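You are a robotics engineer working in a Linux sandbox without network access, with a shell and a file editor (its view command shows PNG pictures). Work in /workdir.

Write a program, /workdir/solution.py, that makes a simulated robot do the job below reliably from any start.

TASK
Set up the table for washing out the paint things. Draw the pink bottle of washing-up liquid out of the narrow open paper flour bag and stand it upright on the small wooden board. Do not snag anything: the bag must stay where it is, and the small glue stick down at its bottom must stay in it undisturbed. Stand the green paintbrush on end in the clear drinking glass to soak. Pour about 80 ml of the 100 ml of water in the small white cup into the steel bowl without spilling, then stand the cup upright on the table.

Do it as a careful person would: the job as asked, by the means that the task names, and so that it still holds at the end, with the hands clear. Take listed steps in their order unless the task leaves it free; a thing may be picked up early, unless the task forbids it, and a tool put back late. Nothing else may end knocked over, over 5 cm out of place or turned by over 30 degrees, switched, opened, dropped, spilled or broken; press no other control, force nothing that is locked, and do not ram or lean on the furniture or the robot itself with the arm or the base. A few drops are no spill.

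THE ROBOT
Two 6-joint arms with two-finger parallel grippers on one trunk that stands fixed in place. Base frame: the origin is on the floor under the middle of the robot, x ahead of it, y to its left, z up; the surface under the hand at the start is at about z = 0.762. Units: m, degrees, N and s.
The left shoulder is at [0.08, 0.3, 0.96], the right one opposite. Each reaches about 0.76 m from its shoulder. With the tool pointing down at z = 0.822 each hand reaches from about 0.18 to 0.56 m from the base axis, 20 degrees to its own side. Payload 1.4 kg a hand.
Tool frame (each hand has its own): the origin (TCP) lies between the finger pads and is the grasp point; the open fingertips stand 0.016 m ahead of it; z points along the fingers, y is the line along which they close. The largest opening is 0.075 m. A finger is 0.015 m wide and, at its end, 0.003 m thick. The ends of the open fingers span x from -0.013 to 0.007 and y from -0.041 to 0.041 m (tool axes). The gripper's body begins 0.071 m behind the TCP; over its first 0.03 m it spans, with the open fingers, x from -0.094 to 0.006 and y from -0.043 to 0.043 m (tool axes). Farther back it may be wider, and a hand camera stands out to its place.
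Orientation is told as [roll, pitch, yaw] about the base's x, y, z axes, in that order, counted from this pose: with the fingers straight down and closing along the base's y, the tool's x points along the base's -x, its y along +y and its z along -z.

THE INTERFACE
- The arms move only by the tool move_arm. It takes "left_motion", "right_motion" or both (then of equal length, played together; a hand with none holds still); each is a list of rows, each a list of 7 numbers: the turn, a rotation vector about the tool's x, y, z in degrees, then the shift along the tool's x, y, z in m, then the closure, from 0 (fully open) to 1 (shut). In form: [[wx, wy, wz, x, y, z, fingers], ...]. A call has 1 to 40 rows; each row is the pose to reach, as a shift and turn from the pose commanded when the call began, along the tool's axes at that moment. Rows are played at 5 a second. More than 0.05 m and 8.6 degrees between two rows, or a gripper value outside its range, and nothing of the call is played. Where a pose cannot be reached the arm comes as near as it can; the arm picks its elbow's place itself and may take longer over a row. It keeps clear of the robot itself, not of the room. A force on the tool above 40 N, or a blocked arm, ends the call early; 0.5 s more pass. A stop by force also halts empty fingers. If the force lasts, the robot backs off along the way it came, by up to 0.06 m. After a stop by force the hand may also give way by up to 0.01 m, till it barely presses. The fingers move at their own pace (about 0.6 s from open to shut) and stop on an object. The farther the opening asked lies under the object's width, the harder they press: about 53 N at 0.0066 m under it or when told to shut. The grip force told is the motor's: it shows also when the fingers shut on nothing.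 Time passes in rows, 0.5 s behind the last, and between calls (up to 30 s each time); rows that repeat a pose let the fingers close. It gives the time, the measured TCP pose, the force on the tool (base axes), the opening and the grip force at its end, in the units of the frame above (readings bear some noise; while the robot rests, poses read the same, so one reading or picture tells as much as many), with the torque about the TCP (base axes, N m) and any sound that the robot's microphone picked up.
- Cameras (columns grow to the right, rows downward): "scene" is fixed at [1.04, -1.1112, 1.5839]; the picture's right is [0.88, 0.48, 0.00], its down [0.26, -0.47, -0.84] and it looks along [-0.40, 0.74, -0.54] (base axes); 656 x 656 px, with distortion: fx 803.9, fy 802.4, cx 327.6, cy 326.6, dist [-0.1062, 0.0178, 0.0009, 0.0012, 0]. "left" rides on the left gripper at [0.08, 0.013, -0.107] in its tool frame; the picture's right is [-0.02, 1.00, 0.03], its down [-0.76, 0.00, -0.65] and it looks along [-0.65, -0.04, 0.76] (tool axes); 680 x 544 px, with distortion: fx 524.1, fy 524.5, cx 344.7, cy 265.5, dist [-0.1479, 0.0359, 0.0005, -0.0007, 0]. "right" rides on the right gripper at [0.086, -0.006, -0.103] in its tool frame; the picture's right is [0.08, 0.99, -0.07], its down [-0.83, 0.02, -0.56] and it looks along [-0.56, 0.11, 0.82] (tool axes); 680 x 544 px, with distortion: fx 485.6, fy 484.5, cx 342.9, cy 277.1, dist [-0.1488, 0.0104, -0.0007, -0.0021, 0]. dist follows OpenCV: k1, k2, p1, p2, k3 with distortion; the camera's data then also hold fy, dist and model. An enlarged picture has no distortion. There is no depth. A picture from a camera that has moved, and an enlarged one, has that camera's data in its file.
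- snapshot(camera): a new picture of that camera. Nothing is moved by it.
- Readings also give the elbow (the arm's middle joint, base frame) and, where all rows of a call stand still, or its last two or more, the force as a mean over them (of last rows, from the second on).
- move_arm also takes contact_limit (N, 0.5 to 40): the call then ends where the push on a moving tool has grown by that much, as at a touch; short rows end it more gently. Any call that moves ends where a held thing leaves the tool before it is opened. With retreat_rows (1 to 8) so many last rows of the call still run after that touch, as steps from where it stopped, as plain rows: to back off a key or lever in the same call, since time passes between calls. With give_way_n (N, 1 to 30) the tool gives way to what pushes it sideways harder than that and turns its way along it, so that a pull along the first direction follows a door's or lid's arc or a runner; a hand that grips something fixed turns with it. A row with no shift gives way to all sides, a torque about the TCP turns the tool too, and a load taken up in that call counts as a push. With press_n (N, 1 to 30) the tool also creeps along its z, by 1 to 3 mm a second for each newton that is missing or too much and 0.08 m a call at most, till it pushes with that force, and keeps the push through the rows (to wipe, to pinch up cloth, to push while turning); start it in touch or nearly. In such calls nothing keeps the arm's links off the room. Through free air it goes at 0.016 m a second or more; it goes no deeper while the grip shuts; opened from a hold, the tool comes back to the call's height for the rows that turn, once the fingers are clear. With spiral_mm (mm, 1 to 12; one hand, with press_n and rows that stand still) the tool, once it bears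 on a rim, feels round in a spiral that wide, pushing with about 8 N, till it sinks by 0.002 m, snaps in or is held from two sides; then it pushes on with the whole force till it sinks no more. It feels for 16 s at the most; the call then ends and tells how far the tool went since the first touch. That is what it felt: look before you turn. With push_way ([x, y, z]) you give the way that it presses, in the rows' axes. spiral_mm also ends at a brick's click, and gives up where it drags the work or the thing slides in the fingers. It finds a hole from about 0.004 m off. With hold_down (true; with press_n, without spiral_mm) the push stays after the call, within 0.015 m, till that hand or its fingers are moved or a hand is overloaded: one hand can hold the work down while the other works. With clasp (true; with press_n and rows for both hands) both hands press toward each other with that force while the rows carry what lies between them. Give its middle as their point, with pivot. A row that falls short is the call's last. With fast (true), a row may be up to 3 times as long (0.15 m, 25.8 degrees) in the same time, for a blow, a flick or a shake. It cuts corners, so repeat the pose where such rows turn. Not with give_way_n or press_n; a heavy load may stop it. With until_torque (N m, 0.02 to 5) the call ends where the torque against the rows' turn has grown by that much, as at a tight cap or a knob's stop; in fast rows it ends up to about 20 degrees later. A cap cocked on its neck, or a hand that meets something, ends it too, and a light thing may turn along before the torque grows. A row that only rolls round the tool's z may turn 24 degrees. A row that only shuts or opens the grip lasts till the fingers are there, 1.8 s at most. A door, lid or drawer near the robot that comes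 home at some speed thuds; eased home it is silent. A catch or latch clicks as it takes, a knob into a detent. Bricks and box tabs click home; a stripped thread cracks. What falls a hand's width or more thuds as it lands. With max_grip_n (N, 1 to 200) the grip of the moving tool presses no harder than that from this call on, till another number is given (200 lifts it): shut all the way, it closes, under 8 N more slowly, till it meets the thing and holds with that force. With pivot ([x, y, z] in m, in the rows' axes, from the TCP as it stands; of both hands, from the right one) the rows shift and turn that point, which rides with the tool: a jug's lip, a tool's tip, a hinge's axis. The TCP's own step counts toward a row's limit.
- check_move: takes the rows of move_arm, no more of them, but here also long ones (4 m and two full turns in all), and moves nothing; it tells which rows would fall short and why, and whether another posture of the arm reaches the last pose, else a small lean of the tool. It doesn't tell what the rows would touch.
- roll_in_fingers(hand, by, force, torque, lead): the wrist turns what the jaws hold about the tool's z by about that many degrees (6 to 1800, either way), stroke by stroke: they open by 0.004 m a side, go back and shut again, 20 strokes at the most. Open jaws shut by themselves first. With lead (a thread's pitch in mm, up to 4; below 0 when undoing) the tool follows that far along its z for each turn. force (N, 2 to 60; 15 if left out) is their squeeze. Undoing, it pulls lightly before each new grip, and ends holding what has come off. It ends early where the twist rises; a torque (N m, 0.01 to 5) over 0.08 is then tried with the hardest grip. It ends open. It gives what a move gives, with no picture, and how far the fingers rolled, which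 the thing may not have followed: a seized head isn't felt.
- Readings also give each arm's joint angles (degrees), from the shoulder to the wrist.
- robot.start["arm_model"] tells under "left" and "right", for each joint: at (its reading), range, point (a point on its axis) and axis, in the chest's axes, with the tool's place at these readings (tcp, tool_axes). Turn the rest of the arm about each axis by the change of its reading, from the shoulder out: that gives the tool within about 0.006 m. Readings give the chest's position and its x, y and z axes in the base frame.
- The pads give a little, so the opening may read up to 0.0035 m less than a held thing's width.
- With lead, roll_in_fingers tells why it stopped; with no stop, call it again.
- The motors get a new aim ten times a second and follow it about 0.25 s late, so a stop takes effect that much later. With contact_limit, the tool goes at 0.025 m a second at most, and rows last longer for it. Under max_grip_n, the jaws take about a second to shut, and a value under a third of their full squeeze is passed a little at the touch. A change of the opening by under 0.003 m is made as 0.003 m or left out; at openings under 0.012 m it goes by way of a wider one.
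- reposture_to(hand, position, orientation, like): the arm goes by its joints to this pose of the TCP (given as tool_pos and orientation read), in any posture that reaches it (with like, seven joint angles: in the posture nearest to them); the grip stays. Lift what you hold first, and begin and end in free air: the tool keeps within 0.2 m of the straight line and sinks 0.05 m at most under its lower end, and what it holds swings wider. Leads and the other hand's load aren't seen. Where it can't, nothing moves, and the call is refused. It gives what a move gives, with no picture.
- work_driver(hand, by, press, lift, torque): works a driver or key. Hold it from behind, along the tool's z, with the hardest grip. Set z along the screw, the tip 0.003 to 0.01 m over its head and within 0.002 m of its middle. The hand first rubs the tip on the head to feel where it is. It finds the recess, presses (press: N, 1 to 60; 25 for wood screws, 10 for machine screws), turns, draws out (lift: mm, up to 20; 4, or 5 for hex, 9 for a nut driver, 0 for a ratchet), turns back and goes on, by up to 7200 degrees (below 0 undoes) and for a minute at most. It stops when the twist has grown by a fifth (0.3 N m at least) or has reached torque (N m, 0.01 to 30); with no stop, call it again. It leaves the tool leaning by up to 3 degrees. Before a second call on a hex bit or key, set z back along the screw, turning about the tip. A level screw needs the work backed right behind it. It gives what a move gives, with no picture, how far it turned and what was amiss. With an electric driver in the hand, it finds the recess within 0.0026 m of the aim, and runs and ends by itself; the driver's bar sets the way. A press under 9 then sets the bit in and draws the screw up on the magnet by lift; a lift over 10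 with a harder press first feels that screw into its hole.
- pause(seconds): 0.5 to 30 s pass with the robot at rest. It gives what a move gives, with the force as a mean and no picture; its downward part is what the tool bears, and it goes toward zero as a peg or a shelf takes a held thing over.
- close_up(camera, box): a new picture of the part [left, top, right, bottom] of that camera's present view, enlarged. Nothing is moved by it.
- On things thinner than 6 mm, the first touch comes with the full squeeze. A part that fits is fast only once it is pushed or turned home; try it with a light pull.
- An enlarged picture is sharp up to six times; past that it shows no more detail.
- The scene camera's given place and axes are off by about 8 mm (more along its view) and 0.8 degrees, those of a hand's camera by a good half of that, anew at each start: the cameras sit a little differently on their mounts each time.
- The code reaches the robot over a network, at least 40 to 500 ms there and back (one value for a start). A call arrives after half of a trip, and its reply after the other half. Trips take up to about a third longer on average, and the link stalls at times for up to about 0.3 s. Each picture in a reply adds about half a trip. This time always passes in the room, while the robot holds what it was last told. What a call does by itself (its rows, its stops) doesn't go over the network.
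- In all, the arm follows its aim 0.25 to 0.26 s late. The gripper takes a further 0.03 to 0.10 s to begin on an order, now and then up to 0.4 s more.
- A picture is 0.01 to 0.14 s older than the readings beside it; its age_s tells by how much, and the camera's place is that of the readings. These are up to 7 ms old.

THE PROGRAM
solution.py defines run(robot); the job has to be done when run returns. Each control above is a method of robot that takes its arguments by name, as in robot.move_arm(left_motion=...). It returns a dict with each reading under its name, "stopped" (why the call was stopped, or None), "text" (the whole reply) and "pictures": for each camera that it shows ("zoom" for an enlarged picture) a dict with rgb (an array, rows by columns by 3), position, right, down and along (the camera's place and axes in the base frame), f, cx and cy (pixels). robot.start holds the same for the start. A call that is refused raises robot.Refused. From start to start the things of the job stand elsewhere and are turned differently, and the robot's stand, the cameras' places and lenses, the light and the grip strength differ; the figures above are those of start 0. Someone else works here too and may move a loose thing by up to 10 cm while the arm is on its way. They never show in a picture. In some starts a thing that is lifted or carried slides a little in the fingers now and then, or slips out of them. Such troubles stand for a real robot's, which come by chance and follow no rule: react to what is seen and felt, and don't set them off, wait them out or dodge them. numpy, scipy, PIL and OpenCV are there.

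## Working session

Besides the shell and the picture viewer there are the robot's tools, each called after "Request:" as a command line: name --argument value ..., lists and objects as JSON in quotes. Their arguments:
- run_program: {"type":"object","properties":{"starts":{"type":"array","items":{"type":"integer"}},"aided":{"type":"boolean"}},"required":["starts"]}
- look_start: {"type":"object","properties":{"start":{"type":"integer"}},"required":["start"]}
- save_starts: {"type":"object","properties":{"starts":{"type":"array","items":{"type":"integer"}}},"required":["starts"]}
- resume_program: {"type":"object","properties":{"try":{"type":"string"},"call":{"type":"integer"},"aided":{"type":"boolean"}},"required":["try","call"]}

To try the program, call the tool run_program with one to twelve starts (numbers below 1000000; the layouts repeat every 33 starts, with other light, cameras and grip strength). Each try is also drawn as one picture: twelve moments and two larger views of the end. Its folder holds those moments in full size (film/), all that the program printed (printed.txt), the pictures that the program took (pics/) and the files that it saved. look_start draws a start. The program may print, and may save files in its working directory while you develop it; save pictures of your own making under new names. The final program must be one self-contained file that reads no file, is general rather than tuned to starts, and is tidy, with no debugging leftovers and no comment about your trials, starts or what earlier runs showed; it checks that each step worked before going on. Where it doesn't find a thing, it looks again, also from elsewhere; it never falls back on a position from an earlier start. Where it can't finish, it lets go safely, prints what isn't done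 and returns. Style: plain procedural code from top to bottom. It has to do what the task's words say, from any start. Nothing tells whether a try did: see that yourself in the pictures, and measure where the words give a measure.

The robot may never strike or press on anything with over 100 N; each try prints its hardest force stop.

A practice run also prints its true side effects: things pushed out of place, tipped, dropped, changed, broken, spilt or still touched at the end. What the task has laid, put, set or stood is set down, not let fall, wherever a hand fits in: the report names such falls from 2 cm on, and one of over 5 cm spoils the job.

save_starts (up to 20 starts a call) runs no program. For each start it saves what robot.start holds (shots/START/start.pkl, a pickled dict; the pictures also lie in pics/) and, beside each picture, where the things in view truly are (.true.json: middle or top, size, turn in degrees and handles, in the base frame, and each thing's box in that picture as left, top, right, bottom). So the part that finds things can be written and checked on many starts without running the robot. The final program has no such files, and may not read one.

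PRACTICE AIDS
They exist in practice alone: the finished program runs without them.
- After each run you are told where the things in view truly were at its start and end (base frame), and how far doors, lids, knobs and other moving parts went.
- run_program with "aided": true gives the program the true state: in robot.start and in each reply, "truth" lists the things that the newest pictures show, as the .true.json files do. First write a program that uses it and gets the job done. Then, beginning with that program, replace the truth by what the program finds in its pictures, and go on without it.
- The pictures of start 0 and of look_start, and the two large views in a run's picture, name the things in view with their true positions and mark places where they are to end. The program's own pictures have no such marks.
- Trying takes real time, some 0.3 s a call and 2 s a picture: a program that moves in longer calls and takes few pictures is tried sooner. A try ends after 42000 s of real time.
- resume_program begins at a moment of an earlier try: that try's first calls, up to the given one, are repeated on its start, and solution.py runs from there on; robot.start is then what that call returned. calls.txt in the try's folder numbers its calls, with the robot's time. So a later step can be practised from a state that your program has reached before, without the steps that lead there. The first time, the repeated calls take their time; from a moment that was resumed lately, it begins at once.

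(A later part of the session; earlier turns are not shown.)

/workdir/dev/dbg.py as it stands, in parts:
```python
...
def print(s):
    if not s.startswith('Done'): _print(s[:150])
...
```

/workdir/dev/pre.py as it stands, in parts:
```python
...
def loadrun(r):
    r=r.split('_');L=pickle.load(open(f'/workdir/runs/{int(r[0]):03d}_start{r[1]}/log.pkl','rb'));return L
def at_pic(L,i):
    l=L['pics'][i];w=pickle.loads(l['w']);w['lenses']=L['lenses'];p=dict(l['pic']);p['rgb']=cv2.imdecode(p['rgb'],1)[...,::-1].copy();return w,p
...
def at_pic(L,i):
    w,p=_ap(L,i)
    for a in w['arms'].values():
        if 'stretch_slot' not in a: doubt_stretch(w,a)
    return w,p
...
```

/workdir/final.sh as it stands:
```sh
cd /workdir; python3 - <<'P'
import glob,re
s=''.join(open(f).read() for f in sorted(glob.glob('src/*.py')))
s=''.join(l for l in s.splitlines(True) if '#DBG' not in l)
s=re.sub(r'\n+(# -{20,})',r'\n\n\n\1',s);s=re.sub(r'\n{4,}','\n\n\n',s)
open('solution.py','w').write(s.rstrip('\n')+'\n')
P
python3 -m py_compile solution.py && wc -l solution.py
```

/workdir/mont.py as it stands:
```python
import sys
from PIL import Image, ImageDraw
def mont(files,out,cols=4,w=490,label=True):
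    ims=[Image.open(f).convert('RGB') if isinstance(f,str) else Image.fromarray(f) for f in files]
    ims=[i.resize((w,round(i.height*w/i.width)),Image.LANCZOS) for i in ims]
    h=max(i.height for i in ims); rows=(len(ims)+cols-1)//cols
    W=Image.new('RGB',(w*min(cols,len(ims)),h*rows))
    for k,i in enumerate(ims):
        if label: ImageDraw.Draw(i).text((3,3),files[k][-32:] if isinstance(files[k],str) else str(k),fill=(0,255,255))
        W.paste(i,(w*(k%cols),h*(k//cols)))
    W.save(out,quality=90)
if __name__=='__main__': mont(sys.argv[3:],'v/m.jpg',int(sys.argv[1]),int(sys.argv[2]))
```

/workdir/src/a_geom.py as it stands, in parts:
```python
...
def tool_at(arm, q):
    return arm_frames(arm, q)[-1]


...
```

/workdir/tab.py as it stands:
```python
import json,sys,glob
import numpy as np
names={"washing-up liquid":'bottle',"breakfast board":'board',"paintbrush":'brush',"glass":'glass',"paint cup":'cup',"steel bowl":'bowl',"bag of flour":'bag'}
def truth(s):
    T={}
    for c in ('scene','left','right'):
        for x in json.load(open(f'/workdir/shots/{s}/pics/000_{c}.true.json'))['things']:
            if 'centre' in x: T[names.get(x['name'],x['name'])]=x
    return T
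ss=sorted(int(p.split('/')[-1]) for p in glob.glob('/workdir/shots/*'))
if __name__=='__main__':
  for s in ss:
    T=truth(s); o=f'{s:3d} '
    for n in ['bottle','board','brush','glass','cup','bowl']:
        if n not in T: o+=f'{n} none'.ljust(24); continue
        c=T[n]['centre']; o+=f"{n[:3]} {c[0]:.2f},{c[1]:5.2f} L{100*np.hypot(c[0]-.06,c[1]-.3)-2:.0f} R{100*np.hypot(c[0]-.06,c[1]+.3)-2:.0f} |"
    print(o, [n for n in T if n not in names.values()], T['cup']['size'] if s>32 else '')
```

Request:
run_program --starts '[1980,62,227,225,215,38]' --aided true

```text
start 1980: the program ran to its end; ended at 513 s after 366 calls; force stops 0; side effects: none; picture: runs/045_start1980/film.png
truly, at the start (base frame, m): washing-up liquid middle [0.626, 0.025, 0.878], turned -85.0 degrees; breakfast board middle [0.724, 0.238, 0.768], turned -26.0 degrees; paintbrush middle [0.442, -0.113, 0.769], turned -154.0 degrees; glass top [0.419, -0.296, 0.771], turned 50.0 degrees; paint cup middle [0.652, -0.131, 0.792], turned -92.0 degrees; steel bowl middle [0.794, -0.268, 0.808], turned -100.0 degrees; glass middle [0.419, -0.296, 0.81], turned 50.0 degrees; bag of flour middle [0.628, 0.01, 0.856], turned -85.0 degrees
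truly, at the end (base frame, m): washing-up liquid middle [0.728, 0.237, 0.887], turned -68.0 degrees; breakfast board middle [0.724, 0.238, 0.768], turned -26.0 degrees; paintbrush middle [0.435, -0.321, 0.861], turned 118.0 degrees; paint cup middle [0.652, -0.131, 0.792], turned -96.0 degrees; steel bowl middle [0.768, -0.262, 0.808], turned -87.0 degrees; wall table top [1.603, 0.216, 0.762], turned -81.0 degrees; glass middle [0.419, -0.296, 0.81], turned 50.0 degrees
Trouble: the left arm was stopped (stopped in row 4 (left hand): the held thing left the tool; the commanded pose is now the measured one).
About 19 ml are left in the cup.

start 62: the program ran to its end; ended at 481 s after 327 calls; force stops 0; side effects: none; picture: runs/045_start62/film.png
truly, at the start (base frame, m): washing-up liquid middle [0.635, 0.021, 0.884], turned -85.0 degrees; breakfast board middle [0.63, 0.195, 0.774], turned -84.0 degrees; paintbrush middle [0.452, -0.129, 0.775], turned 28.0 degrees; paint cup middle [0.567, -0.435, 0.799], turned 19.0 degrees; steel bowl middle [0.831, -0.317, 0.815], turned 50.0 degrees; bag of flour middle [0.637, 0.006, 0.862], turned -85.0 degrees; glass middle [0.747, -0.056, 0.817], turned -61.0 degrees
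truly, at the end (base frame, m): washing-up liquid middle [0.63, 0.194, 0.893], turned -72.0 degrees; breakfast board middle [0.63, 0.195, 0.774], turned -84.0 degrees; paintbrush middle [0.762, -0.083, 0.87], turned 120.0 degrees; glass top [0.747, -0.056, 0.777], turned -61.0 degrees; paint cup middle [0.567, -0.434, 0.799], turned -37.0 degrees; steel bowl middle [0.8, -0.324, 0.815], turned 46.0 degrees; wall table top [1.636, -0.057, 0.768], turned -81.0 degrees
About 19 ml are left in the cup.

start 227: the program ran to its end; ended at 611 s after 368 calls; force stops 0; side effects: none; picture: runs/045_start227/film.png
truly, at the start (base frame, m): washing-up liquid middle [0.635, 0.021, 0.884], turned -85.0 degrees; breakfast board middle [0.63, 0.195, 0.774], turned -84.0 degrees; paintbrush middle [0.452, -0.129, 0.775], turned 28.0 degrees; glass top [0.747, -0.056, 0.777], turned -61.0 degrees; paint cup middle [0.567, -0.435, 0.799], turned 19.0 degrees; steel bowl middle [0.831, -0.317, 0.815], turned 50.0 degrees; bag of flour middle [0.637, 0.006, 0.862], turned -85.0 degrees; glass middle [0.747, -0.056, 0.817], turned -61.0 degrees
truly, at the end (base frame, m): washing-up liquid middle [0.632, 0.192, 0.893], turned -73.0 degrees; breakfast board middle [0.63, 0.195, 0.774], turned -84.0 degrees; paintbrush middle [0.762, -0.083, 0.87], turned 120.0 degrees; glass top [0.747, -0.056, 0.777], turned -61.0 degrees; paint cup middle [0.57, -0.435, 0.799], turned 22.0 degrees; steel bowl middle [0.795, -0.323, 0.815], turned 42.0 degrees; wall table top [1.636, -0.057, 0.768], turned -81.0 degrees
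About 19 ml are left in the cup.

start 225: the program ran to its end; ended at 758 s after 784 calls; force stops 0; side effects: paint cup tipped; spilled 99 ml or g; something was spilt; picture: runs/045_start225/film.png
truly, at the start (base frame, m): washing-up liquid middle [0.551, 0.098, 0.874], turned -89.0 degrees; breakfast board middle [0.406, 0.255, 0.765], turned 77.0 degrees; paintbrush middle [0.439, 0.032, 0.765], turned -61.0 degrees; paint cup middle [0.687, 0.027, 0.789], turned 9.0 degrees; steel bowl middle [0.646, -0.312, 0.805], turned -161.0 degrees; glass middle [0.35, -0.252, 0.807], turned 86.0 degrees; bag of flour middle [0.551, 0.083, 0.853], turned -89.0 degrees
truly, at the end (base frame, m): washing-up liquid middle [0.404, 0.254, 0.883], turned -47.0 degrees; breakfast board middle [0.406, 0.255, 0.765], turned 77.0 degrees; paintbrush middle [0.364, -0.228, 0.858], turned -118.0 degrees; glass top [0.35, -0.252, 0.768], turned 86.0 degrees; paint cup middle [0.627, -0.08, 0.79], turned -93.0 degrees; steel bowl middle [0.646, -0.312, 0.805], turned -161.0 degrees; wall table top [1.542, -0.013, 0.759], turned -85.0 degrees; glass middle [0.35, -0.252, 0.807], turned 86.0 degrees; bag of flour middle [0.552, 0.083, 0.853], turned -88.0 degrees
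Trouble: the right arm was stopped (stopped in row 4 (right hand): the held thing left the tool; the commanded pose is now the measured one).
Trouble: the right arm was stopped (stopped in row 9 (right hand): the held thing left the tool; the commanded pose is now the measured one).
Trouble: the cup was not found.
Trouble: the cup was not found.
Trouble: the cup was not found.
Trouble: the cup was not found.
Trouble: the cup was not found.
Trouble: the cup was not found.
NOT done: pouring the water into the bowl.

start 215: the program ran to its end; ended at 527 s after 323 calls; force stops 0; side effects: none; picture: runs/045_start215/film.png
truly, at the start (base frame, m): washing-up liquid middle [0.647, 0.099, 0.869], turned -93.0 degrees; breakfast board middle [0.656, 0.336, 0.759], turned -165.0 degrees; paintbrush middle [0.438, -0.076, 0.76], turned -127.0 degrees; glass top [0.475, -0.41, 0.762], turned -17.0 degrees; paint cup middle [0.763, -0.006, 0.783], turned 94.0 degrees; steel bowl middle [0.754, -0.243, 0.799], turned -17.0 degrees; glass middle [0.475, -0.41, 0.801], turned -17.0 degrees; bag of flour middle [0.646, 0.084, 0.847], turned -93.0 degrees
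truly, at the end (base frame, m): washing-up liquid middle [0.661, 0.337, 0.878], turned -71.0 degrees; breakfast board middle [0.656, 0.336, 0.759], turned -165.0 degrees; paintbrush middle [0.492, -0.386, 0.852], turned -125.0 degrees; glass top [0.475, -0.41, 0.762], turned -17.0 degrees; paint cup middle [0.709, -0.044, 0.783], turned 122.0 degrees; steel bowl middle [0.754, -0.243, 0.799], turned -17.0 degrees; wall table top [1.564, -0.02, 0.753], turned -89.0 degrees; glass middle [0.475, -0.41, 0.801], turned -17.0 degrees
About 18 ml are left in the cup.

start 38: the program ran to its end; ended at 546 s after 333 calls; force stops 0; side effects: none; picture: runs/045_start38/film.png
truly, at the start (base frame, m): washing-up liquid middle [0.695, 0.078, 0.873], turned -95.0 degrees; breakfast board middle [0.77, 0.28, 0.764], turned -96.0 degrees; paintbrush middle [0.535, -0.094, 0.764], turned 113.0 degrees; glass top [0.503, -0.233, 0.767], turned -102.0 degrees; paint cup middle [0.815, -0.176, 0.788], turned -142.0 degrees; steel bowl middle [0.685, -0.394, 0.804], turned -8.0 degrees; glass middle [0.503, -0.233, 0.806], turned -102.0 degrees; bag of flour middle [0.693, 0.063, 0.852], turned -95.0 degrees
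truly, at the end (base frame, m): washing-up liquid middle [0.773, 0.278, 0.882], turned -76.0 degrees; breakfast board middle [0.77, 0.28, 0.764], turned -96.0 degrees; paintbrush middle [0.515, -0.26, 0.857], turned 113.0 degrees; glass top [0.503, -0.233, 0.767], turned -102.0 degrees; paint cup middle [0.714, -0.176, 0.788], turned -148.0 degrees; steel bowl middle [0.685, -0.394, 0.804], turned -8.0 degrees; wall table top [1.476, -0.064, 0.758], turned -91.0 degrees; glass middle [0.503, -0.233, 0.806], turned -102.0 degrees
About 18 ml are left in the cup.
```

```bash
cd /workdir; ./tl 45 | grep -v "plan b[or][tu]"; grep -h "pour psi" runs/045*/log.txt
```

```text
-- start1980
 66 TROUBLE bottle_onto_board the left arm was stopped (stopped in row 4 (left hand): the held thing
277 plan bowl right 1.26 pinch [ 5.2 66.3 42.6 29.1 68.8 -41.9]
304 T at wall gap 74.9 #101 [ 794 -268 808] -100 tilt 0 tcp [-83.2 68 50.4]
314 T hold gap 4.6 #102 [ 809 -257 811] -88 tilt 4 tcp [-93.9 53 57.7]
320 T slid gap 4.6 #103 [ 790 -254 808] -86 tilt 0 tcp [-98.7 49.9 54.4]
321 T free gap 50.4 #104 [ 790 -254 808] -86 tilt 0 tcp [-100.6 50.4 53.2]
330 T slack 23.87
330 plan bowl right 1.47 pinch [ -1.4 65.8 43.7 27.6 108.7 39.2]
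357 T at wall gap 74.9 #115 [ 790 -254 808] -86 tilt 0 tcp [-78.2 -80.3 39.2]
367 T hold gap 4.9 #116 [ 786 -258 808] -86 tilt 0 tcp [-71.9 -73.6 46.3]
372 T slid gap 4.9 #117 [ 768 -262 808] -87 tilt 0 tcp [-75.1 -72.8 43.3]
374 T free gap 49.7 #118 [ 768 -262 808] -87 tilt 0 tcp [-79 -72.9 40.8]
382 T slack 11.76
382 plan cup right 6.26 direct [ 13.3 55.3 85.9 -12.7 81.3 -6.4]
-- _start215
239 plan cup right 13.69 tow [ 23.8 82.7 35.4 -6.4 102.6 5.1]
288 T hold gap 25.4 #83 [763 -8 783] 96 tilt 0 tcp [-15.7 -31 37.1]
294 T slid gap 25.4 #84 [746 -42 783] 109 tilt 0 tcp [-10.1 -40.5 37.8]
297 T free gap 50.4 #85 [746 -42 783] 109 tilt 0 tcp [-10.4 -39 38.2]
310 plan cup right 4.09 clasp [20.8 78.6 40.5 -1 89.6 0.1]
349 T hold gap 67.4 #96 [743 -44 783] 108 tilt 0 tcp [-9.4 -2.7 22.5]
364 T slid gap 67.4 #97 [646 -80 783] 108 tilt 0 tcp [-8.1 -2.8 23.1]
366 T free gap 74.9 #98 [646 -80 783] 108 tilt 0 tcp [-8.5 -1.8 23 ]
377 plan cup right 5.46 direct [ 23.5 59.3 78.8 -8.4 101.5 9.5]
-- _start225
 71 TROUBLE bottle_onto_board the right arm was stopped (stopped in row 4 (right hand): the held thi
265 plan cup right 11.32 clasp [22.9 84.7 27.8 5.9 73.3 -8.2]
308 T hold gap 65.8 #109 [687 29 789] 9 tilt 0 tcp [-12.4 -4.3 26.9]
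320 T slid gap 65.5 #110 [629 -53 789] 10 tilt 1 tcp [-10.5 -6.3 29.1]
322 T free gap 74.5 #111 [629 -53 789] 10 tilt 0 tcp [-12.9 -7.3 25.7]
331 plan cup right 3.17 direct [23.1 67.7 58.2 7.7 94 4.2]
374 TROUBLE pour_water the right arm was stopped (stopped in row 9 (right hand): the held thing left
432 TROUBLE pour_water the cup was not found
495 TROUBLE pour_water the cup was not found
555 TROUBLE pour_water the cup was not found
608 TROUBLE pour_water the cup was not found
676 TROUBLE pour_water the cup was not found
750 TROUBLE pour_water the cup was not found
-- _start227
341 plan bowl right 4.98 pinch [ -3.4 72.4 37 20 112.9 62.6]
370 T at wall gap 75.0 #100 [ 831 -317 815] 50 tilt 0 tcp [-94.4 -50.3 48.2]
381 T hold gap 4.0 #101 [ 836 -328 820] 42 tilt 8 tcp [-105 -40.2 38.8]
388 T slid gap 4.0 #102 [ 802 -326 821] 42 tilt 9 tcp [-102.7 -45.1 33.4]
390 T free gap 50.3 #103 [ 808 -322 815] 42 tilt 0 tcp [-107.1 -48 41.8]
399 T slack 15.14
399 plan bowl right 3.45 pinch [ -0.4 70.6 36.8 27.6 64.7 -58.6]
431 T at wall gap 75.0 #114 [ 808 -322 815] 42 tilt 0 tcp [-90 57.1 46 ]
442 T hold gap 4.6 #115 [ 805 -324 817] 41 tilt 3 tcp [-89.9 57.8 37.7]
446 T slid gap 4.4 #116 [ 792 -322 818] 42 tilt 5 tcp [-92.1 57.8 38 ]
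449 T free gap 50.0 #117 [ 795 -323 815] 42 tilt 0 tcp [-95.4 59 41.1]
458 T slack 1.91
458 plan cup right 19.33 direct [-12.2 42.9 112.4 -32.3 99 5.4]
-- 5_start38
249 plan cup right 15.04 tow [ 9.6 84.4 29.2 -0.8 80.9 -3.5]
294 T hold gap 27.3 #84 [ 812 -174 788] -145 tilt 0 tcp [-36.8 21.8 38 ]
301 T slid gap 27.3 #85 [ 781 -152 788] -156 tilt 0 tcp [-56.2 49 27 ]
303 T free gap 50.2 #86 [ 781 -152 788] -156 tilt 0 tcp [-56.9 48.7 25.1]
317 plan cup right 10.68 clasp [13.2 84.7 27.6 5.1 95.3 2.8]
366 T hold gap 62.6 #97 [ 783 -151 788] -150 tilt 1 tcp [-12.6 1.7 32.2]
381 T slid gap 62.6 #98 [ 689 -110 788] -150 tilt 0 tcp [-12.7 1.4 31.4]
383 T free gap 74.7 #99 [ 689 -110 788] -150 tilt 0 tcp [-11.9 0.5 32.1]
395 plan cup right 4.26 direct [ 22.2 77.3 38.1 21.1 115.7 24.3]
-- 5_start62
280 plan bowl right 4.90 pinch [ 0.9 72.4 36.7 20.2 68 -61.8]
307 T at wall gap 74.9 #99 [ 831 -317 815] 50 tilt 0 tcp [-92.3 56.2 46.8]
316 T hold gap 6.0 #100 [ 831 -330 820] 44 tilt 7 tcp [-97.9 71.5 36.2]
323 T slid gap 5.8 #101 [ 794 -323 821] 45 tilt 8 tcp [-92.8 61.4 29.7]
325 T free gap 49.9 #102 [ 800 -324 815] 45 tilt 0 tcp [-94.9 64.1 44.6]
334 T slack 6.05
334 plan cup right 19.23 direct [-27 50.6 90.8 0.8 39.4 -44.3]
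433   pour psi 63 lip [-41.7 -8.4 161.8] 114.90 grip [ 1. -10.2 19.2] pitch 40
437   pour psi 63 lip [-28.1 -2.3 133.7] 108.82 grip [ 1.3 -7.4 19.5] pitch 38
527   pour psi 69 lip [-60.9 -6.6 155.2] 121.15 grip [-5.9 1.7 32.9] pitch 31
467   pour psi 45 lip [-16. -0.5 122. ] 101.84 grip [-0.2 -0.6 23.9] pitch 39
399   pour psi 70 lip [-61.2 -5.5 151.9] 117.33 grip [-6.9 -2.7 35. ] pitch 30
```

```bash
cd /workdir; ./lg 45_225 352 380 all | cut -c1-170; python3 - <<'E'
exec(open('/workdir/dev/pre.py').read())
np.set_printoptions(precision=0,suppress=True,linewidth=200)
L=loadrun('45_225');w,_=at_pic(L,120);a=w['arms']['right']
for m in L['moves']:
    if 355<m['t']<380: print(m['t'],m['n'],'goal',1000*tool_at(a,m['goal'])[:3,3],'is',1000*tool_at(a,m['q'])[:3,3],round(m['gap']*1000,1),round(float(m['weight']),2))
for i,p in enumerate(L['pics']):
    if 358<p['t']<392 and 'cup' in p['truth']: print(i,p['t'],p['cam'],p['truth']['cup']['centre'],p['truth']['cup']['tilt'])
E
grep -h "left the tool" runs/0[123]*/log.txt | grep TROUBLE | awk '{print $3}' | sort | uniq -c; ls -d runs/*_start225
```

```text
353 at grip off [-0.6 0.6 0.4 -0.1 -0. 0.3] gap 74.5 #126 err [-2.5 2.1 2.3] tilt 0 0
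358 extra weight 0.10
364 lifted off [ 2. 0.4 4. 0.1 -0.6 0.1] gap 62.2 #127 err [-4.5 5.5 1.6] tilt 1 1
364 . 128 right cup 0.81 misfit 1 
364 . 129 right cup 0.81 misfit 0 
364 grip change [-0.2 -7.4 -1. ] off [ 2. 0.4 4. 0.1 -0.6 0.1] gap 62.2 #130 err [-9.9 4. 6.7] tilt 1 1
364 . 131 scene bowl 0.85 misfit 1 
364 . 131 scene board 0.74 misfit 8 
364 . 131 scene bottle 0.69 misfit 0 
364 . 131 scene glass 0.67 misfit 1 
364 . 131 scene brush 0.86 misfit 0 
368 low 7 [ 2. -70.7 -2.3]
369 . 132 right cup 0.82 misfit 0 
369 grip change [ 0.8 0. -0. ] off [ 0.1 -0.4 0.5 0.1 -0. 0. ] gap 62.2 #133 err [-7. 2.8 5.7] tilt 0 1
374 !! ['stopped in row 9 (right hand): the held thing left the tool; the commanded pose is now the measured one']
374 TROUBLE pour_water the right arm was stopped (stopped in row 9 (right hand): the held thing left the tool; the commanded pose is now the measured one)
355.4 2 goal [625. -51. 782.] is [625. -51. 783.] 62.2 0.0
357.0 5 goal [625. -51. 785.] is [626. -52. 786.] 62.2 1.95
358.4 4 goal [625. -51. 797.] is [626. -52. 799.] 62.2 1.95
359.4 2 goal [625. -51. 797.] is [628. -51. 801.] 62.2 2.05
360.6 3 goal [625. -51. 797.] is [620. -52. 787.] 62.2 2.05
361.8 2 goal [625. -51. 797.] is [624. -50. 792.] 62.2 2.05
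362.8 2 goal [625. -51. 797.] is [627. -51. 799.] 62.2 2.05
363.9 2 goal [625. -51. 804.] is [627. -51. 808.] 62.2 2.05
367.9 11 goal [ 631. -123.  804.] is [ 627. -122.  802.] 62.2 2.05
369.0 2 goal [ 631. -123.  804.] is [ 631. -123.  804.] 62.2 2.05
373.6 27 goal [ 614. -282.  863.] is [ 642. -111.  920.] 0.0 2.05
376.7 2 goal [ 642. -111.  921.] is [ 642. -112.  919.] 0.0 0.0
377.9 2 goal [ 642. -111.  921.] is [ 642. -112.  919.] 15.0 0.0
127 363.9 scene [0.633, -0.056, 0.815] 1
128 363.9 right [0.633, -0.056, 0.815] 1
129 363.9 right [0.633, -0.056, 0.815] 1
130 363.9 scene [0.633, -0.056, 0.815] 1
131 363.9 scene [0.633, -0.056, 0.815] 1
132 369.0 right [0.633, -0.127, 0.812] 0
133 369.0 scene [0.633, -0.127, 0.812] 0
134 385.3 scene [0.627, -0.08, 0.79] 87
135 385.3 scene [0.627, -0.08, 0.79] 87
136 385.3 scene [0.627, -0.08, 0.79] 87
137 385.3 scene [0.627, -0.08, 0.79] 87
138 385.3 scene [0.627, -0.08, 0.79] 87
139 388.6 left [0.627, -0.08, 0.79] 87
140 390.5 left [0.627, -0.08, 0.79] 87
     10 bottle_onto_board
      7 pour_water
      1 recover
runs/029_start225
runs/045_start225
```

```bash
cd /workdir; cp -r src /tmp/src_bak24; bash final.sh; cp solution.py /tmp/solution_v3.py; awk '{ if (length($0)>128) print FILENAME": "FNR": "length($0) }' solution.py; grep -n "log(\|log_\|DBG\|GAPS\|by_wall\|among_things\|open(\|truth" solution.py | grep -v "np.log\|in_the_open"; python3 -m pyflakes solution.py 2>&1 | head; python3 - <<'E'
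import ast,builtins
t=ast.parse(open('/workdir/solution.py').read())
used={n.id for n in ast.walk(t) if isinstance(n,ast.Name) and isinstance(n.ctx,ast.Load)}
made={n.id for n in ast.walk(t) if isinstance(n,ast.Name) and isinstance(n.ctx,ast.Store)}|{n.name for n in ast.walk(t) if isinstance(n,(ast.FunctionDef,ast.ExceptHandler))}|{n.arg for n in ast.walk(t) if isinstance(n,ast.arg)}|{(n.asname or n.name) for n in ast.walk(t) if isinstance(n,ast.alias)}
print('undefined',used-made-set(dir(builtins)));print('unused',made-used)
E
head -24 solution.py; sed -n '/^def overhang/,/^def setting_legs/p;/^def plan_taking/,/^def plan_using/p' solution.py
```

```text
2105 solution.py
python3.13: No module named pyflakes
undefined set()
unused {'run', '_'}
"""Set up the table for washing paint things: bottle onto the board, brush into the glass, water into the bowl.

The things are found by fitting their outlines in the pictures, and the same sightings calibrate the cameras and arms.
Grips and routes are planned against that model of the table. Each grip and each result is checked by looking.
All that is known at run time is kept in one dict, w, which is handed from function to function.
"""
import cv2
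import numpy as np
from scipy.spatial.transform import Rotation

# Lengths are in metres and angles in radians. A pose is a 4 x 4 matrix; most helpers also take stacks of them.
DEG = np.pi / 180
UP = np.array([0.0, 0.0, 1.0])


# ---------------------------------------------------------------- poses

def turn(axis, angle):
    """Rotation about the x (0), y (1) or z (2) axis."""
    angle = np.asarray(angle, float)
    i, j = (axis + 1) % 3, (axis + 2) % 3
    rot = np.zeros(angle.shape + (3, 3))
    rot[..., axis, axis] = 1
    rot[..., i, i] = rot[..., j, j] = np.cos(angle)
def overhang(w, places):
    """How far places lie outside the span of the things, within which there is sure to be table."""
    ways = turn(2, np.arange(0, 360, 2) * DEG)[..., 0].T
    corners = np.array([thing_pose(w, name)[:3, 3] for name in w["things"]])
    return (places @ ways - (corners @ ways).max(0)).max(-1)


def bowl_slack(w):
    """How much farther the bowl may be slid if it is to keep its place to within four centimetres."""
    at = thing_pose(w, "bowl")[:2, 3]
    return 0.038 - length(at - w.get("bowl_home", at))


def sliding_legs(w, arm, knobs, name, kind):
    """Ways to slide a thing that is all but out of reach nearer.

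    The bowl is pinched by its wall. That would splash the water out of the cup, so the cup is clasped round its body or,
    where it is too far off for that, towed slantwise by one fingertip inside its rim.
    """
    here, side = thing_pose(w, name)[:3, 3], np.sign(between(knobs, -1, 1))
    away = heading(here - arm["shoulder"])
    aside, veer, pitch = between(knobs, -30, 30) * DEG, between(knobs, -60, 60) * DEG, between(knobs, 15, 42) * DEG
    if kind == "pinch":
        slant, aside = between(knobs, -45, 45) * DEG, between(knobs, 110, 250) * DEG
        far = np.clip(min(bowl_slack(w), distance_to(w, arm, name) - FARTHEST_BOWL + 0.014), 0, 0.032)
        axes = turn(1, pitch) @ turn(0, slant) @ turn(2, side * np.pi / 2) @ turn(0, np.pi)
        grip = pose(axes, [BOWL_TOP - 0.003, 0, BOWL_HEIGHT])
        cost = 10 * (pitch - 15 * DEG) + abs(slant) + 3 * abs(veer)
    elif kind == "clasp":
        short, height, far = between(knobs, 0, 0.014), between(knobs, 0.03, 0.05), between(knobs, 0.02, 0.105)
        grip = pose(pointing(0, pitch), xyz(-short, 0, height))
        cost = 100 * height + (short / 0.007) ** 2 + far * (10 * abs(veer) - 30 * np.cos(veer))
    else:
        short, dip, far = between(knobs, 0.014, 0.032), between(knobs, 0.006, 0.011), between(knobs, 0.04, 0.075)
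        grip = pose(pointing(0, pitch), xyz(-short, side * 0.027, CUP_HEIGHT + 0.005 + 0.016 * np.sin(pitch) - dip))
        veer = aside - side * 65 * DEG
        cost = 10 + 400 * (short - dip) - 150 * far * np.cos(veer)
    grip = pose(turn(2, away + aside), here) @ grip
    pull = -xyz(far * np.cos(away + veer), far * np.sin(away + veer), 0)
    there, gap = shifted(grip, pull), WIDEST_GAP if kind == "clasp" else 0.05
    ready = backed_off(grip, 0.075) if kind == "clasp" else backed_off(shifted(grip, 0.035 * UP), 0.02)
    legs = [leg(arm, [ready, grip], [name]),
            leg(arm, [(grip + there) / 2, there], [name], gap=gap),
            leg(arm, [there, backed_off(shifted(there, 0.02 * UP), 0.05)], [name], gap=gap)]
    free = np.min([elbow_room(w, here + share * pull, name) for share in (0.5, 1)], 0)
    rim, foot = (CUP_TOP, CUP_FOOT) if name == "cup" else (BOWL_TOP, BOWL_WALL[1, 0])
    return legs, cost + lack(free - rim, 0.03, 0.005) + lack(foot - overhang(w, here + pull), 0.015, 0.003)


def setting_legs(arm, name, held, frames, near=()):
def plan_taking(w, name):
    """The best way to take a thing and use it; or, where there is no safe one, to move it first to where there is."""
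    def direct(arm, knobs, frames):
        legs, cost, held = taking_legs(w, arm, knobs, name, frames)
        more, more_cost = using_legs(w, arm, knobs, name, held)
        return legs + more, cost + more_cost

    def relayed(first, second, knobs):
        legs, cost, held = taking_legs(w, first, knobs, name, here)
        there, place_cost = free_places(w, knobs, name, here[:3, 3])
        more, more_cost = direct(second, knobs, there)
        there = there if name == "brush" else facing(first, knobs, there, held)
        return legs + setting_legs(first, name, held, there) + more, cost + place_cost + 2 * more_cost

    def is_awkward(plan):
        """A cup that is gripped high up has little room to slide before it drops out."""
        (_, grip), *_ = plan["tools"]
        return plan["cost"] > AWKWARD or (grip - here)[2, 3] > 0.032

    here = thing_pose(w, name)
    arms = [arm for arm in free_arms(w, here[:3, 3]) if distance_to(w, arm, name) < 0.8 + BOWL_TOP * (name == "bowl")]
    users = [arm for arm in w["arms"].values() if name in GOES_TO and distance_to(w, arm, GOES_TO[name]) < 0.82]
    plans = [dict(best_way(w, lambda knobs: direct(first, knobs, here)), kind="direct")
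             for first in arms for second in users if first is second]
    for kind in SLIDES.get(name, ()):
        if all(plan["cost"] > SHAKY if kind == "tow" else is_awkward(plan) for plan in plans):
            plans += [dict(best_way(w, lambda knobs: sliding_legs(w, arm, knobs, name, kind)), kind=kind)
                      for arm in arms if distance_to(w, arm, name) > 0.62]
    if all(plan["cost"] > (SHAKY if name == "cup" else UNFIT) for plan in plans):
        plans += [dict(best_way(w, lambda knobs: relayed(first, second, knobs)), kind="relay")
                  for first in arms for second in users]
    if all(plan["cost"] > UNFIT for plan in plans):
        raise RuntimeError(f"no way was found to take and use the {name}")
    return min(plans, key=lambda plan: plan["cost"])


def plan_using(w, arm):
```

Request:
run_program --starts '[1999,2001,2002,2004,2005,2007,2008,2010,2011,2018,2026,2030]'

```text
start 1999: the program ran to its end; ended at 345 s after 220 calls; force stops 0; side effects: none; picture: runs/046_start1999/film.png
truly, at the start (base frame, m): washing-up liquid middle [0.587, -0.018, 0.877], turned -89.0 degrees; breakfast board middle [0.43, 0.199, 0.767], turned 8.0 degrees; paintbrush middle [0.523, -0.166, 0.768], turned 178.0 degrees; glass top [0.695, -0.097, 0.77], turned 11.0 degrees; paint cup middle [0.356, -0.379, 0.791], turned -54.0 degrees; steel bowl middle [0.627, -0.448, 0.807], turned 132.0 degrees; bag of flour middle [0.587, -0.033, 0.855], turned -89.0 degrees; glass middle [0.695, -0.097, 0.809], turned 11.0 degrees
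truly, at the end (base frame, m): washing-up liquid middle [0.427, 0.202, 0.886], turned -61.0 degrees; breakfast board middle [0.43, 0.199, 0.767], turned 8.0 degrees; paintbrush middle [0.724, -0.108, 0.862], turned 165.0 degrees; glass top [0.695, -0.097, 0.77], turned 11.0 degrees; paint cup middle [0.357, -0.38, 0.791], turned -85.0 degrees; steel bowl middle [0.627, -0.448, 0.807], turned 132.0 degrees; wall table top [1.576, 0.03, 0.761], turned -85.0 degrees
About 18 ml are left in the cup.
Done: standing the bottle on the board.
Done: standing the brush in the glass.
Done: pouring the water into the bowl.

start 2001: the program ran to its end; ended at 310 s after 227 calls; force stops 0; side effects: none; picture: runs/046_start2001/film.png
truly, at the start (base frame, m): washing-up liquid middle [0.679, 0.031, 0.88], turned -95.0 degrees; breakfast board middle [0.739, 0.324, 0.77], turned -43.0 degrees; paintbrush middle [0.514, -0.124, 0.771], turned -69.0 degrees; glass top [0.44, -0.31, 0.773], turned -134.0 degrees; paint cup middle [0.701, -0.183, 0.795], turned 170.0 degrees; steel bowl middle [0.724, -0.379, 0.811], turned 16.0 degrees; glass middle [0.44, -0.31, 0.813], turned -134.0 degrees; bag of flour middle [0.677, 0.016, 0.858], turned -95.0 degrees
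truly, at the end (base frame, m): washing-up liquid middle [0.741, 0.326, 0.889], turned -67.0 degrees; breakfast board middle [0.739, 0.324, 0.77], turned -43.0 degrees; paintbrush middle [0.466, -0.323, 0.864], turned 155.0 degrees; glass top [0.44, -0.31, 0.773], turned -134.0 degrees; paint cup middle [0.702, -0.183, 0.795], turned 173.0 degrees; steel bowl middle [0.724, -0.379, 0.811], turned 16.0 degrees; wall table top [1.578, -0.129, 0.764], turned -92.0 degrees; glass middle [0.44, -0.31, 0.813], turned -134.0 degrees
About 19 ml are left in the cup.
Done: standing the bottle on the board.
Done: standing the brush in the glass.
Done: pouring the water into the bowl.

start 2002: the program ran to its end; ended at 295 s after 218 calls; force stops 0; side effects: none; picture: runs/046_start2002/film.png
truly, at the start (base frame, m): washing-up liquid middle [0.587, 0.159, 0.882], turned -85.0 degrees; breakfast board middle [0.6, 0.372, 0.773], turned 171.0 degrees; paintbrush middle [0.383, -0.092, 0.773], turned -108.0 degrees; glass top [0.568, -0.012, 0.776], turned -174.0 degrees; paint cup middle [0.436, -0.265, 0.797], turned -134.0 degrees; steel bowl middle [0.702, -0.253, 0.813], turned 76.0 degrees; bag of flour middle [0.589, 0.144, 0.861], turned -85.0 degrees; glass middle [0.568, -0.012, 0.815], turned -174.0 degrees
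truly, at the end (base frame, m): washing-up liquid middle [0.603, 0.371, 0.891], turned -62.0 degrees; breakfast board middle [0.6, 0.372, 0.773], turned 171.0 degrees; paintbrush middle [0.594, 0.001, 0.868], turned -155.0 degrees; glass top [0.568, -0.012, 0.776], turned -174.0 degrees; paint cup middle [0.437, -0.263, 0.797], turned -163.0 degrees; steel bowl middle [0.702, -0.253, 0.813], turned 76.0 degrees; wall table top [1.548, 0.17, 0.767], turned -81.0 degrees; bag of flour middle [0.589, 0.144, 0.861], turned -85.0 degrees
About 18 ml are left in the cup.
Done: standing the bottle on the board.
Done: standing the brush in the glass.
Done: pouring the water into the bowl.

start 2004: the program ran to its end; ended at 281 s after 201 calls; force stops 0; side effects: none; picture: runs/046_start2004/film.png
truly, at the start (base frame, m): washing-up liquid middle [0.554, -0.043, 0.874], turned -92.0 degrees; breakfast board middle [0.387, 0.163, 0.764], turned -158.0 degrees; paintbrush middle [0.354, -0.06, 0.765], turned -140.0 degrees; glass top [0.574, -0.207, 0.767], turned -17.0 degrees; paint cup middle [0.377, -0.493, 0.789], turned 7.0 degrees; steel bowl middle [0.626, -0.408, 0.805], turned 55.0 degrees; glass middle [0.574, -0.207, 0.807], turned -17.0 degrees; bag of flour middle [0.554, -0.058, 0.852], turned -92.0 degrees
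truly, at the end (base frame, m): washing-up liquid middle [0.387, 0.166, 0.883], turned -66.0 degrees; breakfast board middle [0.387, 0.162, 0.764], turned -158.0 degrees; paintbrush middle [0.603, -0.207, 0.858], turned 179.0 degrees; glass top [0.574, -0.207, 0.767], turned -17.0 degrees; paint cup middle [0.38, -0.493, 0.789], turned 18.0 degrees; steel bowl middle [0.626, -0.408, 0.805], turned 55.0 degrees; wall table top [1.546, -0.005, 0.759], turned -88.0 degrees; glass middle [0.574, -0.207, 0.807], turned -17.0 degrees; bag of flour middle [0.554, -0.058, 0.852], turned -92.0 degrees
About 19 ml are left in the cup.
Done: standing the bottle on the board.
Done: standing the brush in the glass.
Done: pouring the water into the bowl.

start 2005: the program ran to its end; ended at 355 s after 218 calls; force stops 0; side effects: none; picture: runs/046_start2005/film.png
truly, at the start (base frame, m): washing-up liquid middle [0.605, 0.103, 0.874], turned -94.0 degrees; breakfast board middle [0.706, 0.275, 0.764], turned 61.0 degrees; paintbrush middle [0.411, 0.025, 0.765], turned -99.0 degrees; glass top [0.715, 0.015, 0.767], turned -18.0 degrees; paint cup middle [0.329, -0.393, 0.789], turned -107.0 degrees; steel bowl middle [0.64, -0.331, 0.805], turned 23.0 degrees; bag of flour middle [0.604, 0.088, 0.852], turned -94.0 degrees; glass middle [0.715, 0.015, 0.807], turned -18.0 degrees
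truly, at the end (base frame, m): washing-up liquid middle [0.708, 0.271, 0.883], turned -78.0 degrees; breakfast board middle [0.706, 0.275, 0.764], turned 61.0 degrees; paintbrush middle [0.743, 0.023, 0.858], turned -167.0 degrees; glass top [0.715, 0.015, 0.767], turned -18.0 degrees; paint cup middle [0.332, -0.392, 0.789], turned -131.0 degrees; steel bowl middle [0.64, -0.331, 0.805], turned 23.0 degrees; wall table top [1.582, -0.114, 0.759], turned -91.0 degrees
About 19 ml are left in the cup.
Done: standing the bottle on the board.
Done: standing the brush in the glass.
Done: pouring the water into the bowl.

start 2007: the program ran to its end; ended at 451 s after 262 calls; force stops 0; side effects: none; picture: runs/046_start2007/film.png
truly, at the start (base frame, m): washing-up liquid middle [0.551, 0.098, 0.874], turned -89.0 degrees; breakfast board middle [0.406, 0.255, 0.765], turned 77.0 degrees; paintbrush middle [0.439, 0.032, 0.765], turned -61.0 degrees; glass top [0.35, -0.252, 0.768], turned 86.0 degrees; paint cup middle [0.687, 0.027, 0.789], turned 9.0 degrees; steel bowl middle [0.646, -0.312, 0.805], turned -161.0 degrees; glass middle [0.35, -0.252, 0.807], turned 86.0 degrees; bag of flour middle [0.551, 0.083, 0.853], turned -89.0 degrees
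truly, at the end (base frame, m): washing-up liquid middle [0.409, 0.256, 0.883], turned -74.0 degrees; breakfast board middle [0.406, 0.255, 0.765], turned 77.0 degrees; paintbrush middle [0.378, -0.263, 0.858], turned 159.0 degrees; glass top [0.35, -0.252, 0.768], turned 86.0 degrees; paint cup middle [0.672, -0.032, 0.789], turned -2.0 degrees; steel bowl middle [0.646, -0.312, 0.805], turned -161.0 degrees; wall table top [1.542, -0.013, 0.759], turned -85.0 degrees; glass middle [0.35, -0.252, 0.807], turned 86.0 degrees; bag of flour middle [0.551, 0.083, 0.853], turned -89.0 degrees
Done: standing the bottle on the board.
Done: standing the brush in the glass.
Done: pouring the water into the bowl.

start 2008: the program ran to its end; ended at 511 s after 304 calls; force stops 0; side effects: none; picture: runs/046_start2008/film.png
truly, at the start (base frame, m): washing-up liquid middle [0.57, 0.023, 0.876], turned -83.0 degrees; breakfast board middle [0.421, 0.257, 0.766], turned 180.0 degrees; paintbrush middle [0.445, -0.248, 0.767], turned -92.0 degrees; paint cup middle [0.411, -0.474, 0.79], turned 100.0 degrees; steel bowl middle [0.719, -0.354, 0.806], turned -23.0 degrees; bag of flour middle [0.572, 0.008, 0.854], turned -83.0 degrees; glass middle [0.709, -0.113, 0.808], turned 39.0 degrees
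truly, at the end (base frame, m): washing-up liquid middle [0.423, 0.256, 0.885], turned -30.0 degrees; breakfast board middle [0.421, 0.257, 0.766], turned 180.0 degrees; paintbrush middle [0.739, -0.111, 0.859], turned -178.0 degrees; glass top [0.709, -0.113, 0.769], turned 39.0 degrees; paint cup middle [0.401, -0.469, 0.79], turned 82.0 degrees; steel bowl middle [0.719, -0.354, 0.806], turned -23.0 degrees; wall table top [1.549, 0.178, 0.76], turned -79.0 degrees
Trouble: the right arm was stopped (stopped in row 4 (right hand): the held thing left the tool; the commanded pose is now the measured one).
Trouble: the cup has slid down in the fingers.
About 18 ml are left in the cup.
Done: standing the bottle on the board.
Done: standing the brush in the glass.
Done: pouring the water into the bowl.

start 2010: the program ran to its end; ended at 349 s after 202 calls; force stops 0; side effects: none; picture: runs/046_start2010/film.png
truly, at the start (base frame, m): washing-up liquid middle [0.549, 0.277, 0.874], turned -86.0 degrees; breakfast board middle [0.407, 0.418, 0.764], turned 167.0 degrees; paintbrush middle [0.352, 0.078, 0.765], turned 160.0 degrees; glass top [0.682, 0.139, 0.767], turned -68.0 degrees; paint cup middle [0.419, -0.179, 0.788], turned 81.0 degrees; steel bowl middle [0.625, -0.119, 0.804], turned 90.0 degrees; bag of flour middle [0.55, 0.262, 0.852], turned -86.0 degrees; glass middle [0.682, 0.139, 0.806], turned -68.0 degrees
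truly, at the end (base frame, m): washing-up liquid middle [0.414, 0.418, 0.883], turned -67.0 degrees; breakfast board middle [0.407, 0.418, 0.764], turned 167.0 degrees; paintbrush middle [0.711, 0.143, 0.857], turned -171.0 degrees; glass top [0.682, 0.139, 0.767], turned -68.0 degrees; paint cup middle [0.418, -0.179, 0.788], turned 87.0 degrees; steel bowl middle [0.625, -0.119, 0.804], turned 90.0 degrees; wall table top [1.55, 0.164, 0.758], turned -82.0 degrees; bag of flour middle [0.55, 0.262, 0.852], turned -86.0 degrees
About 19 ml are left in the cup.
Done: standing the bottle on the board.
Done: standing the brush in the glass.
Done: pouring the water into the bowl.

start 2011: the program ran to its end; ended at 577 s after 344 calls; force stops 0; side effects: none; picture: runs/046_start2011/film.png
truly, at the start (base frame, m): washing-up liquid middle [0.608, 0.222, 0.885], turned -93.0 degrees; breakfast board middle [0.689, 0.386, 0.776], turned 113.0 degrees; paintbrush middle [0.48, 0.236, 0.776], turned 125.0 degrees; glass top [0.505, -0.225, 0.779], turned 81.0 degrees; paint cup middle [0.693, 0.066, 0.8], turned 165.0 degrees; steel bowl middle [0.732, -0.188, 0.816], turned -8.0 degrees; glass middle [0.505, -0.225, 0.818], turned 81.0 degrees; bag of flour middle [0.607, 0.207, 0.864], turned -93.0 degrees
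truly, at the end (base frame, m): washing-up liquid middle [0.693, 0.386, 0.894], turned -81.0 degrees; breakfast board middle [0.689, 0.386, 0.776], turned 113.0 degrees; paintbrush middle [0.518, -0.252, 0.869], turned 119.0 degrees; glass top [0.505, -0.225, 0.779], turned 81.0 degrees; paint cup middle [0.638, 0.038, 0.8], turned 152.0 degrees; steel bowl middle [0.732, -0.188, 0.816], turned -8.0 degrees; wall table top [1.587, 0.001, 0.77], turned -89.0 degrees; glass middle [0.505, -0.225, 0.818], turned 81.0 degrees; bag of flour middle [0.607, 0.207, 0.864], turned -93.0 degrees
Trouble: the left arm was stopped (stopped in row 5 (left hand): the held thing left the tool; the commanded pose is now the measured one).
About 22 ml are left in the cup.
Done: standing the bottle on the board.
Done: standing the brush in the glass.
Done: pouring the water into the bowl.

start 2018: the program ran to its end; ended at 547 s after 273 calls; force stops 0; side effects: none; picture: runs/046_start2018/film.png
truly, at the start (base frame, m): washing-up liquid middle [0.695, 0.078, 0.873], turned -95.0 degrees; breakfast board middle [0.77, 0.28, 0.764], turned -96.0 degrees; paintbrush middle [0.535, -0.094, 0.764], turned 113.0 degrees; glass top [0.503, -0.233, 0.767], turned -102.0 degrees; paint cup middle [0.815, -0.176, 0.788], turned -142.0 degrees; steel bowl middle [0.685, -0.394, 0.804], turned -8.0 degrees; glass middle [0.503, -0.233, 0.806], turned -102.0 degrees; bag of flour middle [0.693, 0.063, 0.852], turned -95.0 degrees
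truly, at the end (base frame, m): washing-up liquid middle [0.771, 0.281, 0.882], turned -80.0 degrees; breakfast board middle [0.77, 0.28, 0.764], turned -96.0 degrees; paintbrush middle [0.515, -0.26, 0.857], turned 114.0 degrees; paint cup middle [0.715, -0.161, 0.788], turned -163.0 degrees; steel bowl middle [0.685, -0.394, 0.804], turned -8.0 degrees; wall table top [1.476, -0.064, 0.758], turned -91.0 degrees; glass middle [0.503, -0.233, 0.806], turned -102.0 degrees
About 18 ml are left in the cup.
Done: standing the bottle on the board.
Done: standing the brush in the glass.
Done: pouring the water into the bowl.

start 2026: the program ran to its end; ended at 388 s after 281 calls; force stops 0; side effects: none; picture: runs/046_start2026/film.png
truly, at the start (base frame, m): washing-up liquid middle [0.577, 0.167, 0.882], turned -44.0 degrees; breakfast board middle [0.452, 0.293, 0.772], turned 140.0 degrees; paintbrush middle [0.457, 0.035, 0.773], turned 89.0 degrees; glass top [0.762, 0.175, 0.775], turned -70.0 degrees; paint cup middle [0.789, -0.332, 0.796], turned 44.0 degrees; steel bowl middle [0.701, -0.078, 0.812], turned -49.0 degrees; bag of flour middle [0.587, 0.157, 0.86], turned -44.0 degrees; glass middle [0.762, 0.175, 0.814], turned -70.0 degrees
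truly, at the end (base frame, m): washing-up liquid middle [0.457, 0.291, 0.891], turned -29.0 degrees; breakfast board middle [0.452, 0.293, 0.772], turned 140.0 degrees; paintbrush middle [0.786, 0.194, 0.868], turned -140.0 degrees; glass top [0.762, 0.175, 0.775], turned -70.0 degrees; paint cup middle [0.745, -0.257, 0.796], turned 46.0 degrees; steel bowl middle [0.701, -0.078, 0.812], turned -49.0 degrees; wall table top [1.365, 0.781, 0.766], turned -40.0 degrees; bag of flour middle [0.587, 0.157, 0.86], turned -44.0 degrees
About 19 ml are left in the cup.
Done: standing the bottle on the board.
Done: standing the brush in the glass.
Done: pouring the water into the bowl.

start 2030: the program ran to its end; ended at 477 s after 281 calls; force stops 0; side effects: none; picture: runs/046_start2030/film.png
truly, at the start (base frame, m): washing-up liquid middle [0.647, 0.099, 0.869], turned -93.0 degrees; breakfast board middle [0.656, 0.336, 0.759], turned -165.0 degrees; paintbrush middle [0.438, -0.076, 0.76], turned -127.0 degrees; glass top [0.475, -0.41, 0.762], turned -17.0 degrees; paint cup middle [0.763, -0.006, 0.783], turned 94.0 degrees; steel bowl middle [0.754, -0.243, 0.799], turned -17.0 degrees; glass middle [0.475, -0.41, 0.801], turned -17.0 degrees; bag of flour middle [0.646, 0.084, 0.847], turned -93.0 degrees
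truly, at the end (base frame, m): washing-up liquid middle [0.657, 0.333, 0.878], turned -72.0 degrees; breakfast board middle [0.656, 0.336, 0.759], turned -165.0 degrees; paintbrush middle [0.492, -0.386, 0.852], turned -123.0 degrees; glass top [0.475, -0.41, 0.762], turned -17.0 degrees; paint cup middle [0.71, -0.054, 0.783], turned 102.0 degrees; steel bowl middle [0.754, -0.243, 0.799], turned -17.0 degrees; wall table top [1.564, -0.02, 0.753], turned -89.0 degrees; glass middle [0.475, -0.41, 0.801], turned -17.0 degrees
Trouble: a pose is beyond the right arm's reach.
About 19 ml are left in the cup.
Done: standing the bottle on the board.
Done: standing the brush in the glass.
Done: pouring the water into the bowl.
```

```bash
cd /workdir; for s in 2007 2010; do ls runs/046_start$s/pics | grep png | tail -6 | tr '\n' ' '; echo; done; tail -12 runs/046_start2007/calls.txt | tr '\n' ';'; python3 mont.py 4 380 $(ls runs/046_start2007/pics/*.png | tail -3) $(ls runs/046_start2010/pics/*.png | tail -1)
```

```text
277_right.png 285_right.png 286_scene.png 287_zoom.png 295_right.png 298_zoom.png 
213_zoom.png 220_right.png 221_scene.png 222_zoom.png 232_zoom.png 234_zoom.png 
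251 423.2 s close_up;252 430.0 s move_arm;253 431.9 s move_arm;254 434.1 s move_arm;255 436.0 s move_arm;256 437.5 s move_arm;257 438.8 s move_arm;258 442.2 s move_arm;259 442.6 s snapshot;260 446.4 s move_arm;261 446.8 s close_up;262 450.5 s move_arm;
```

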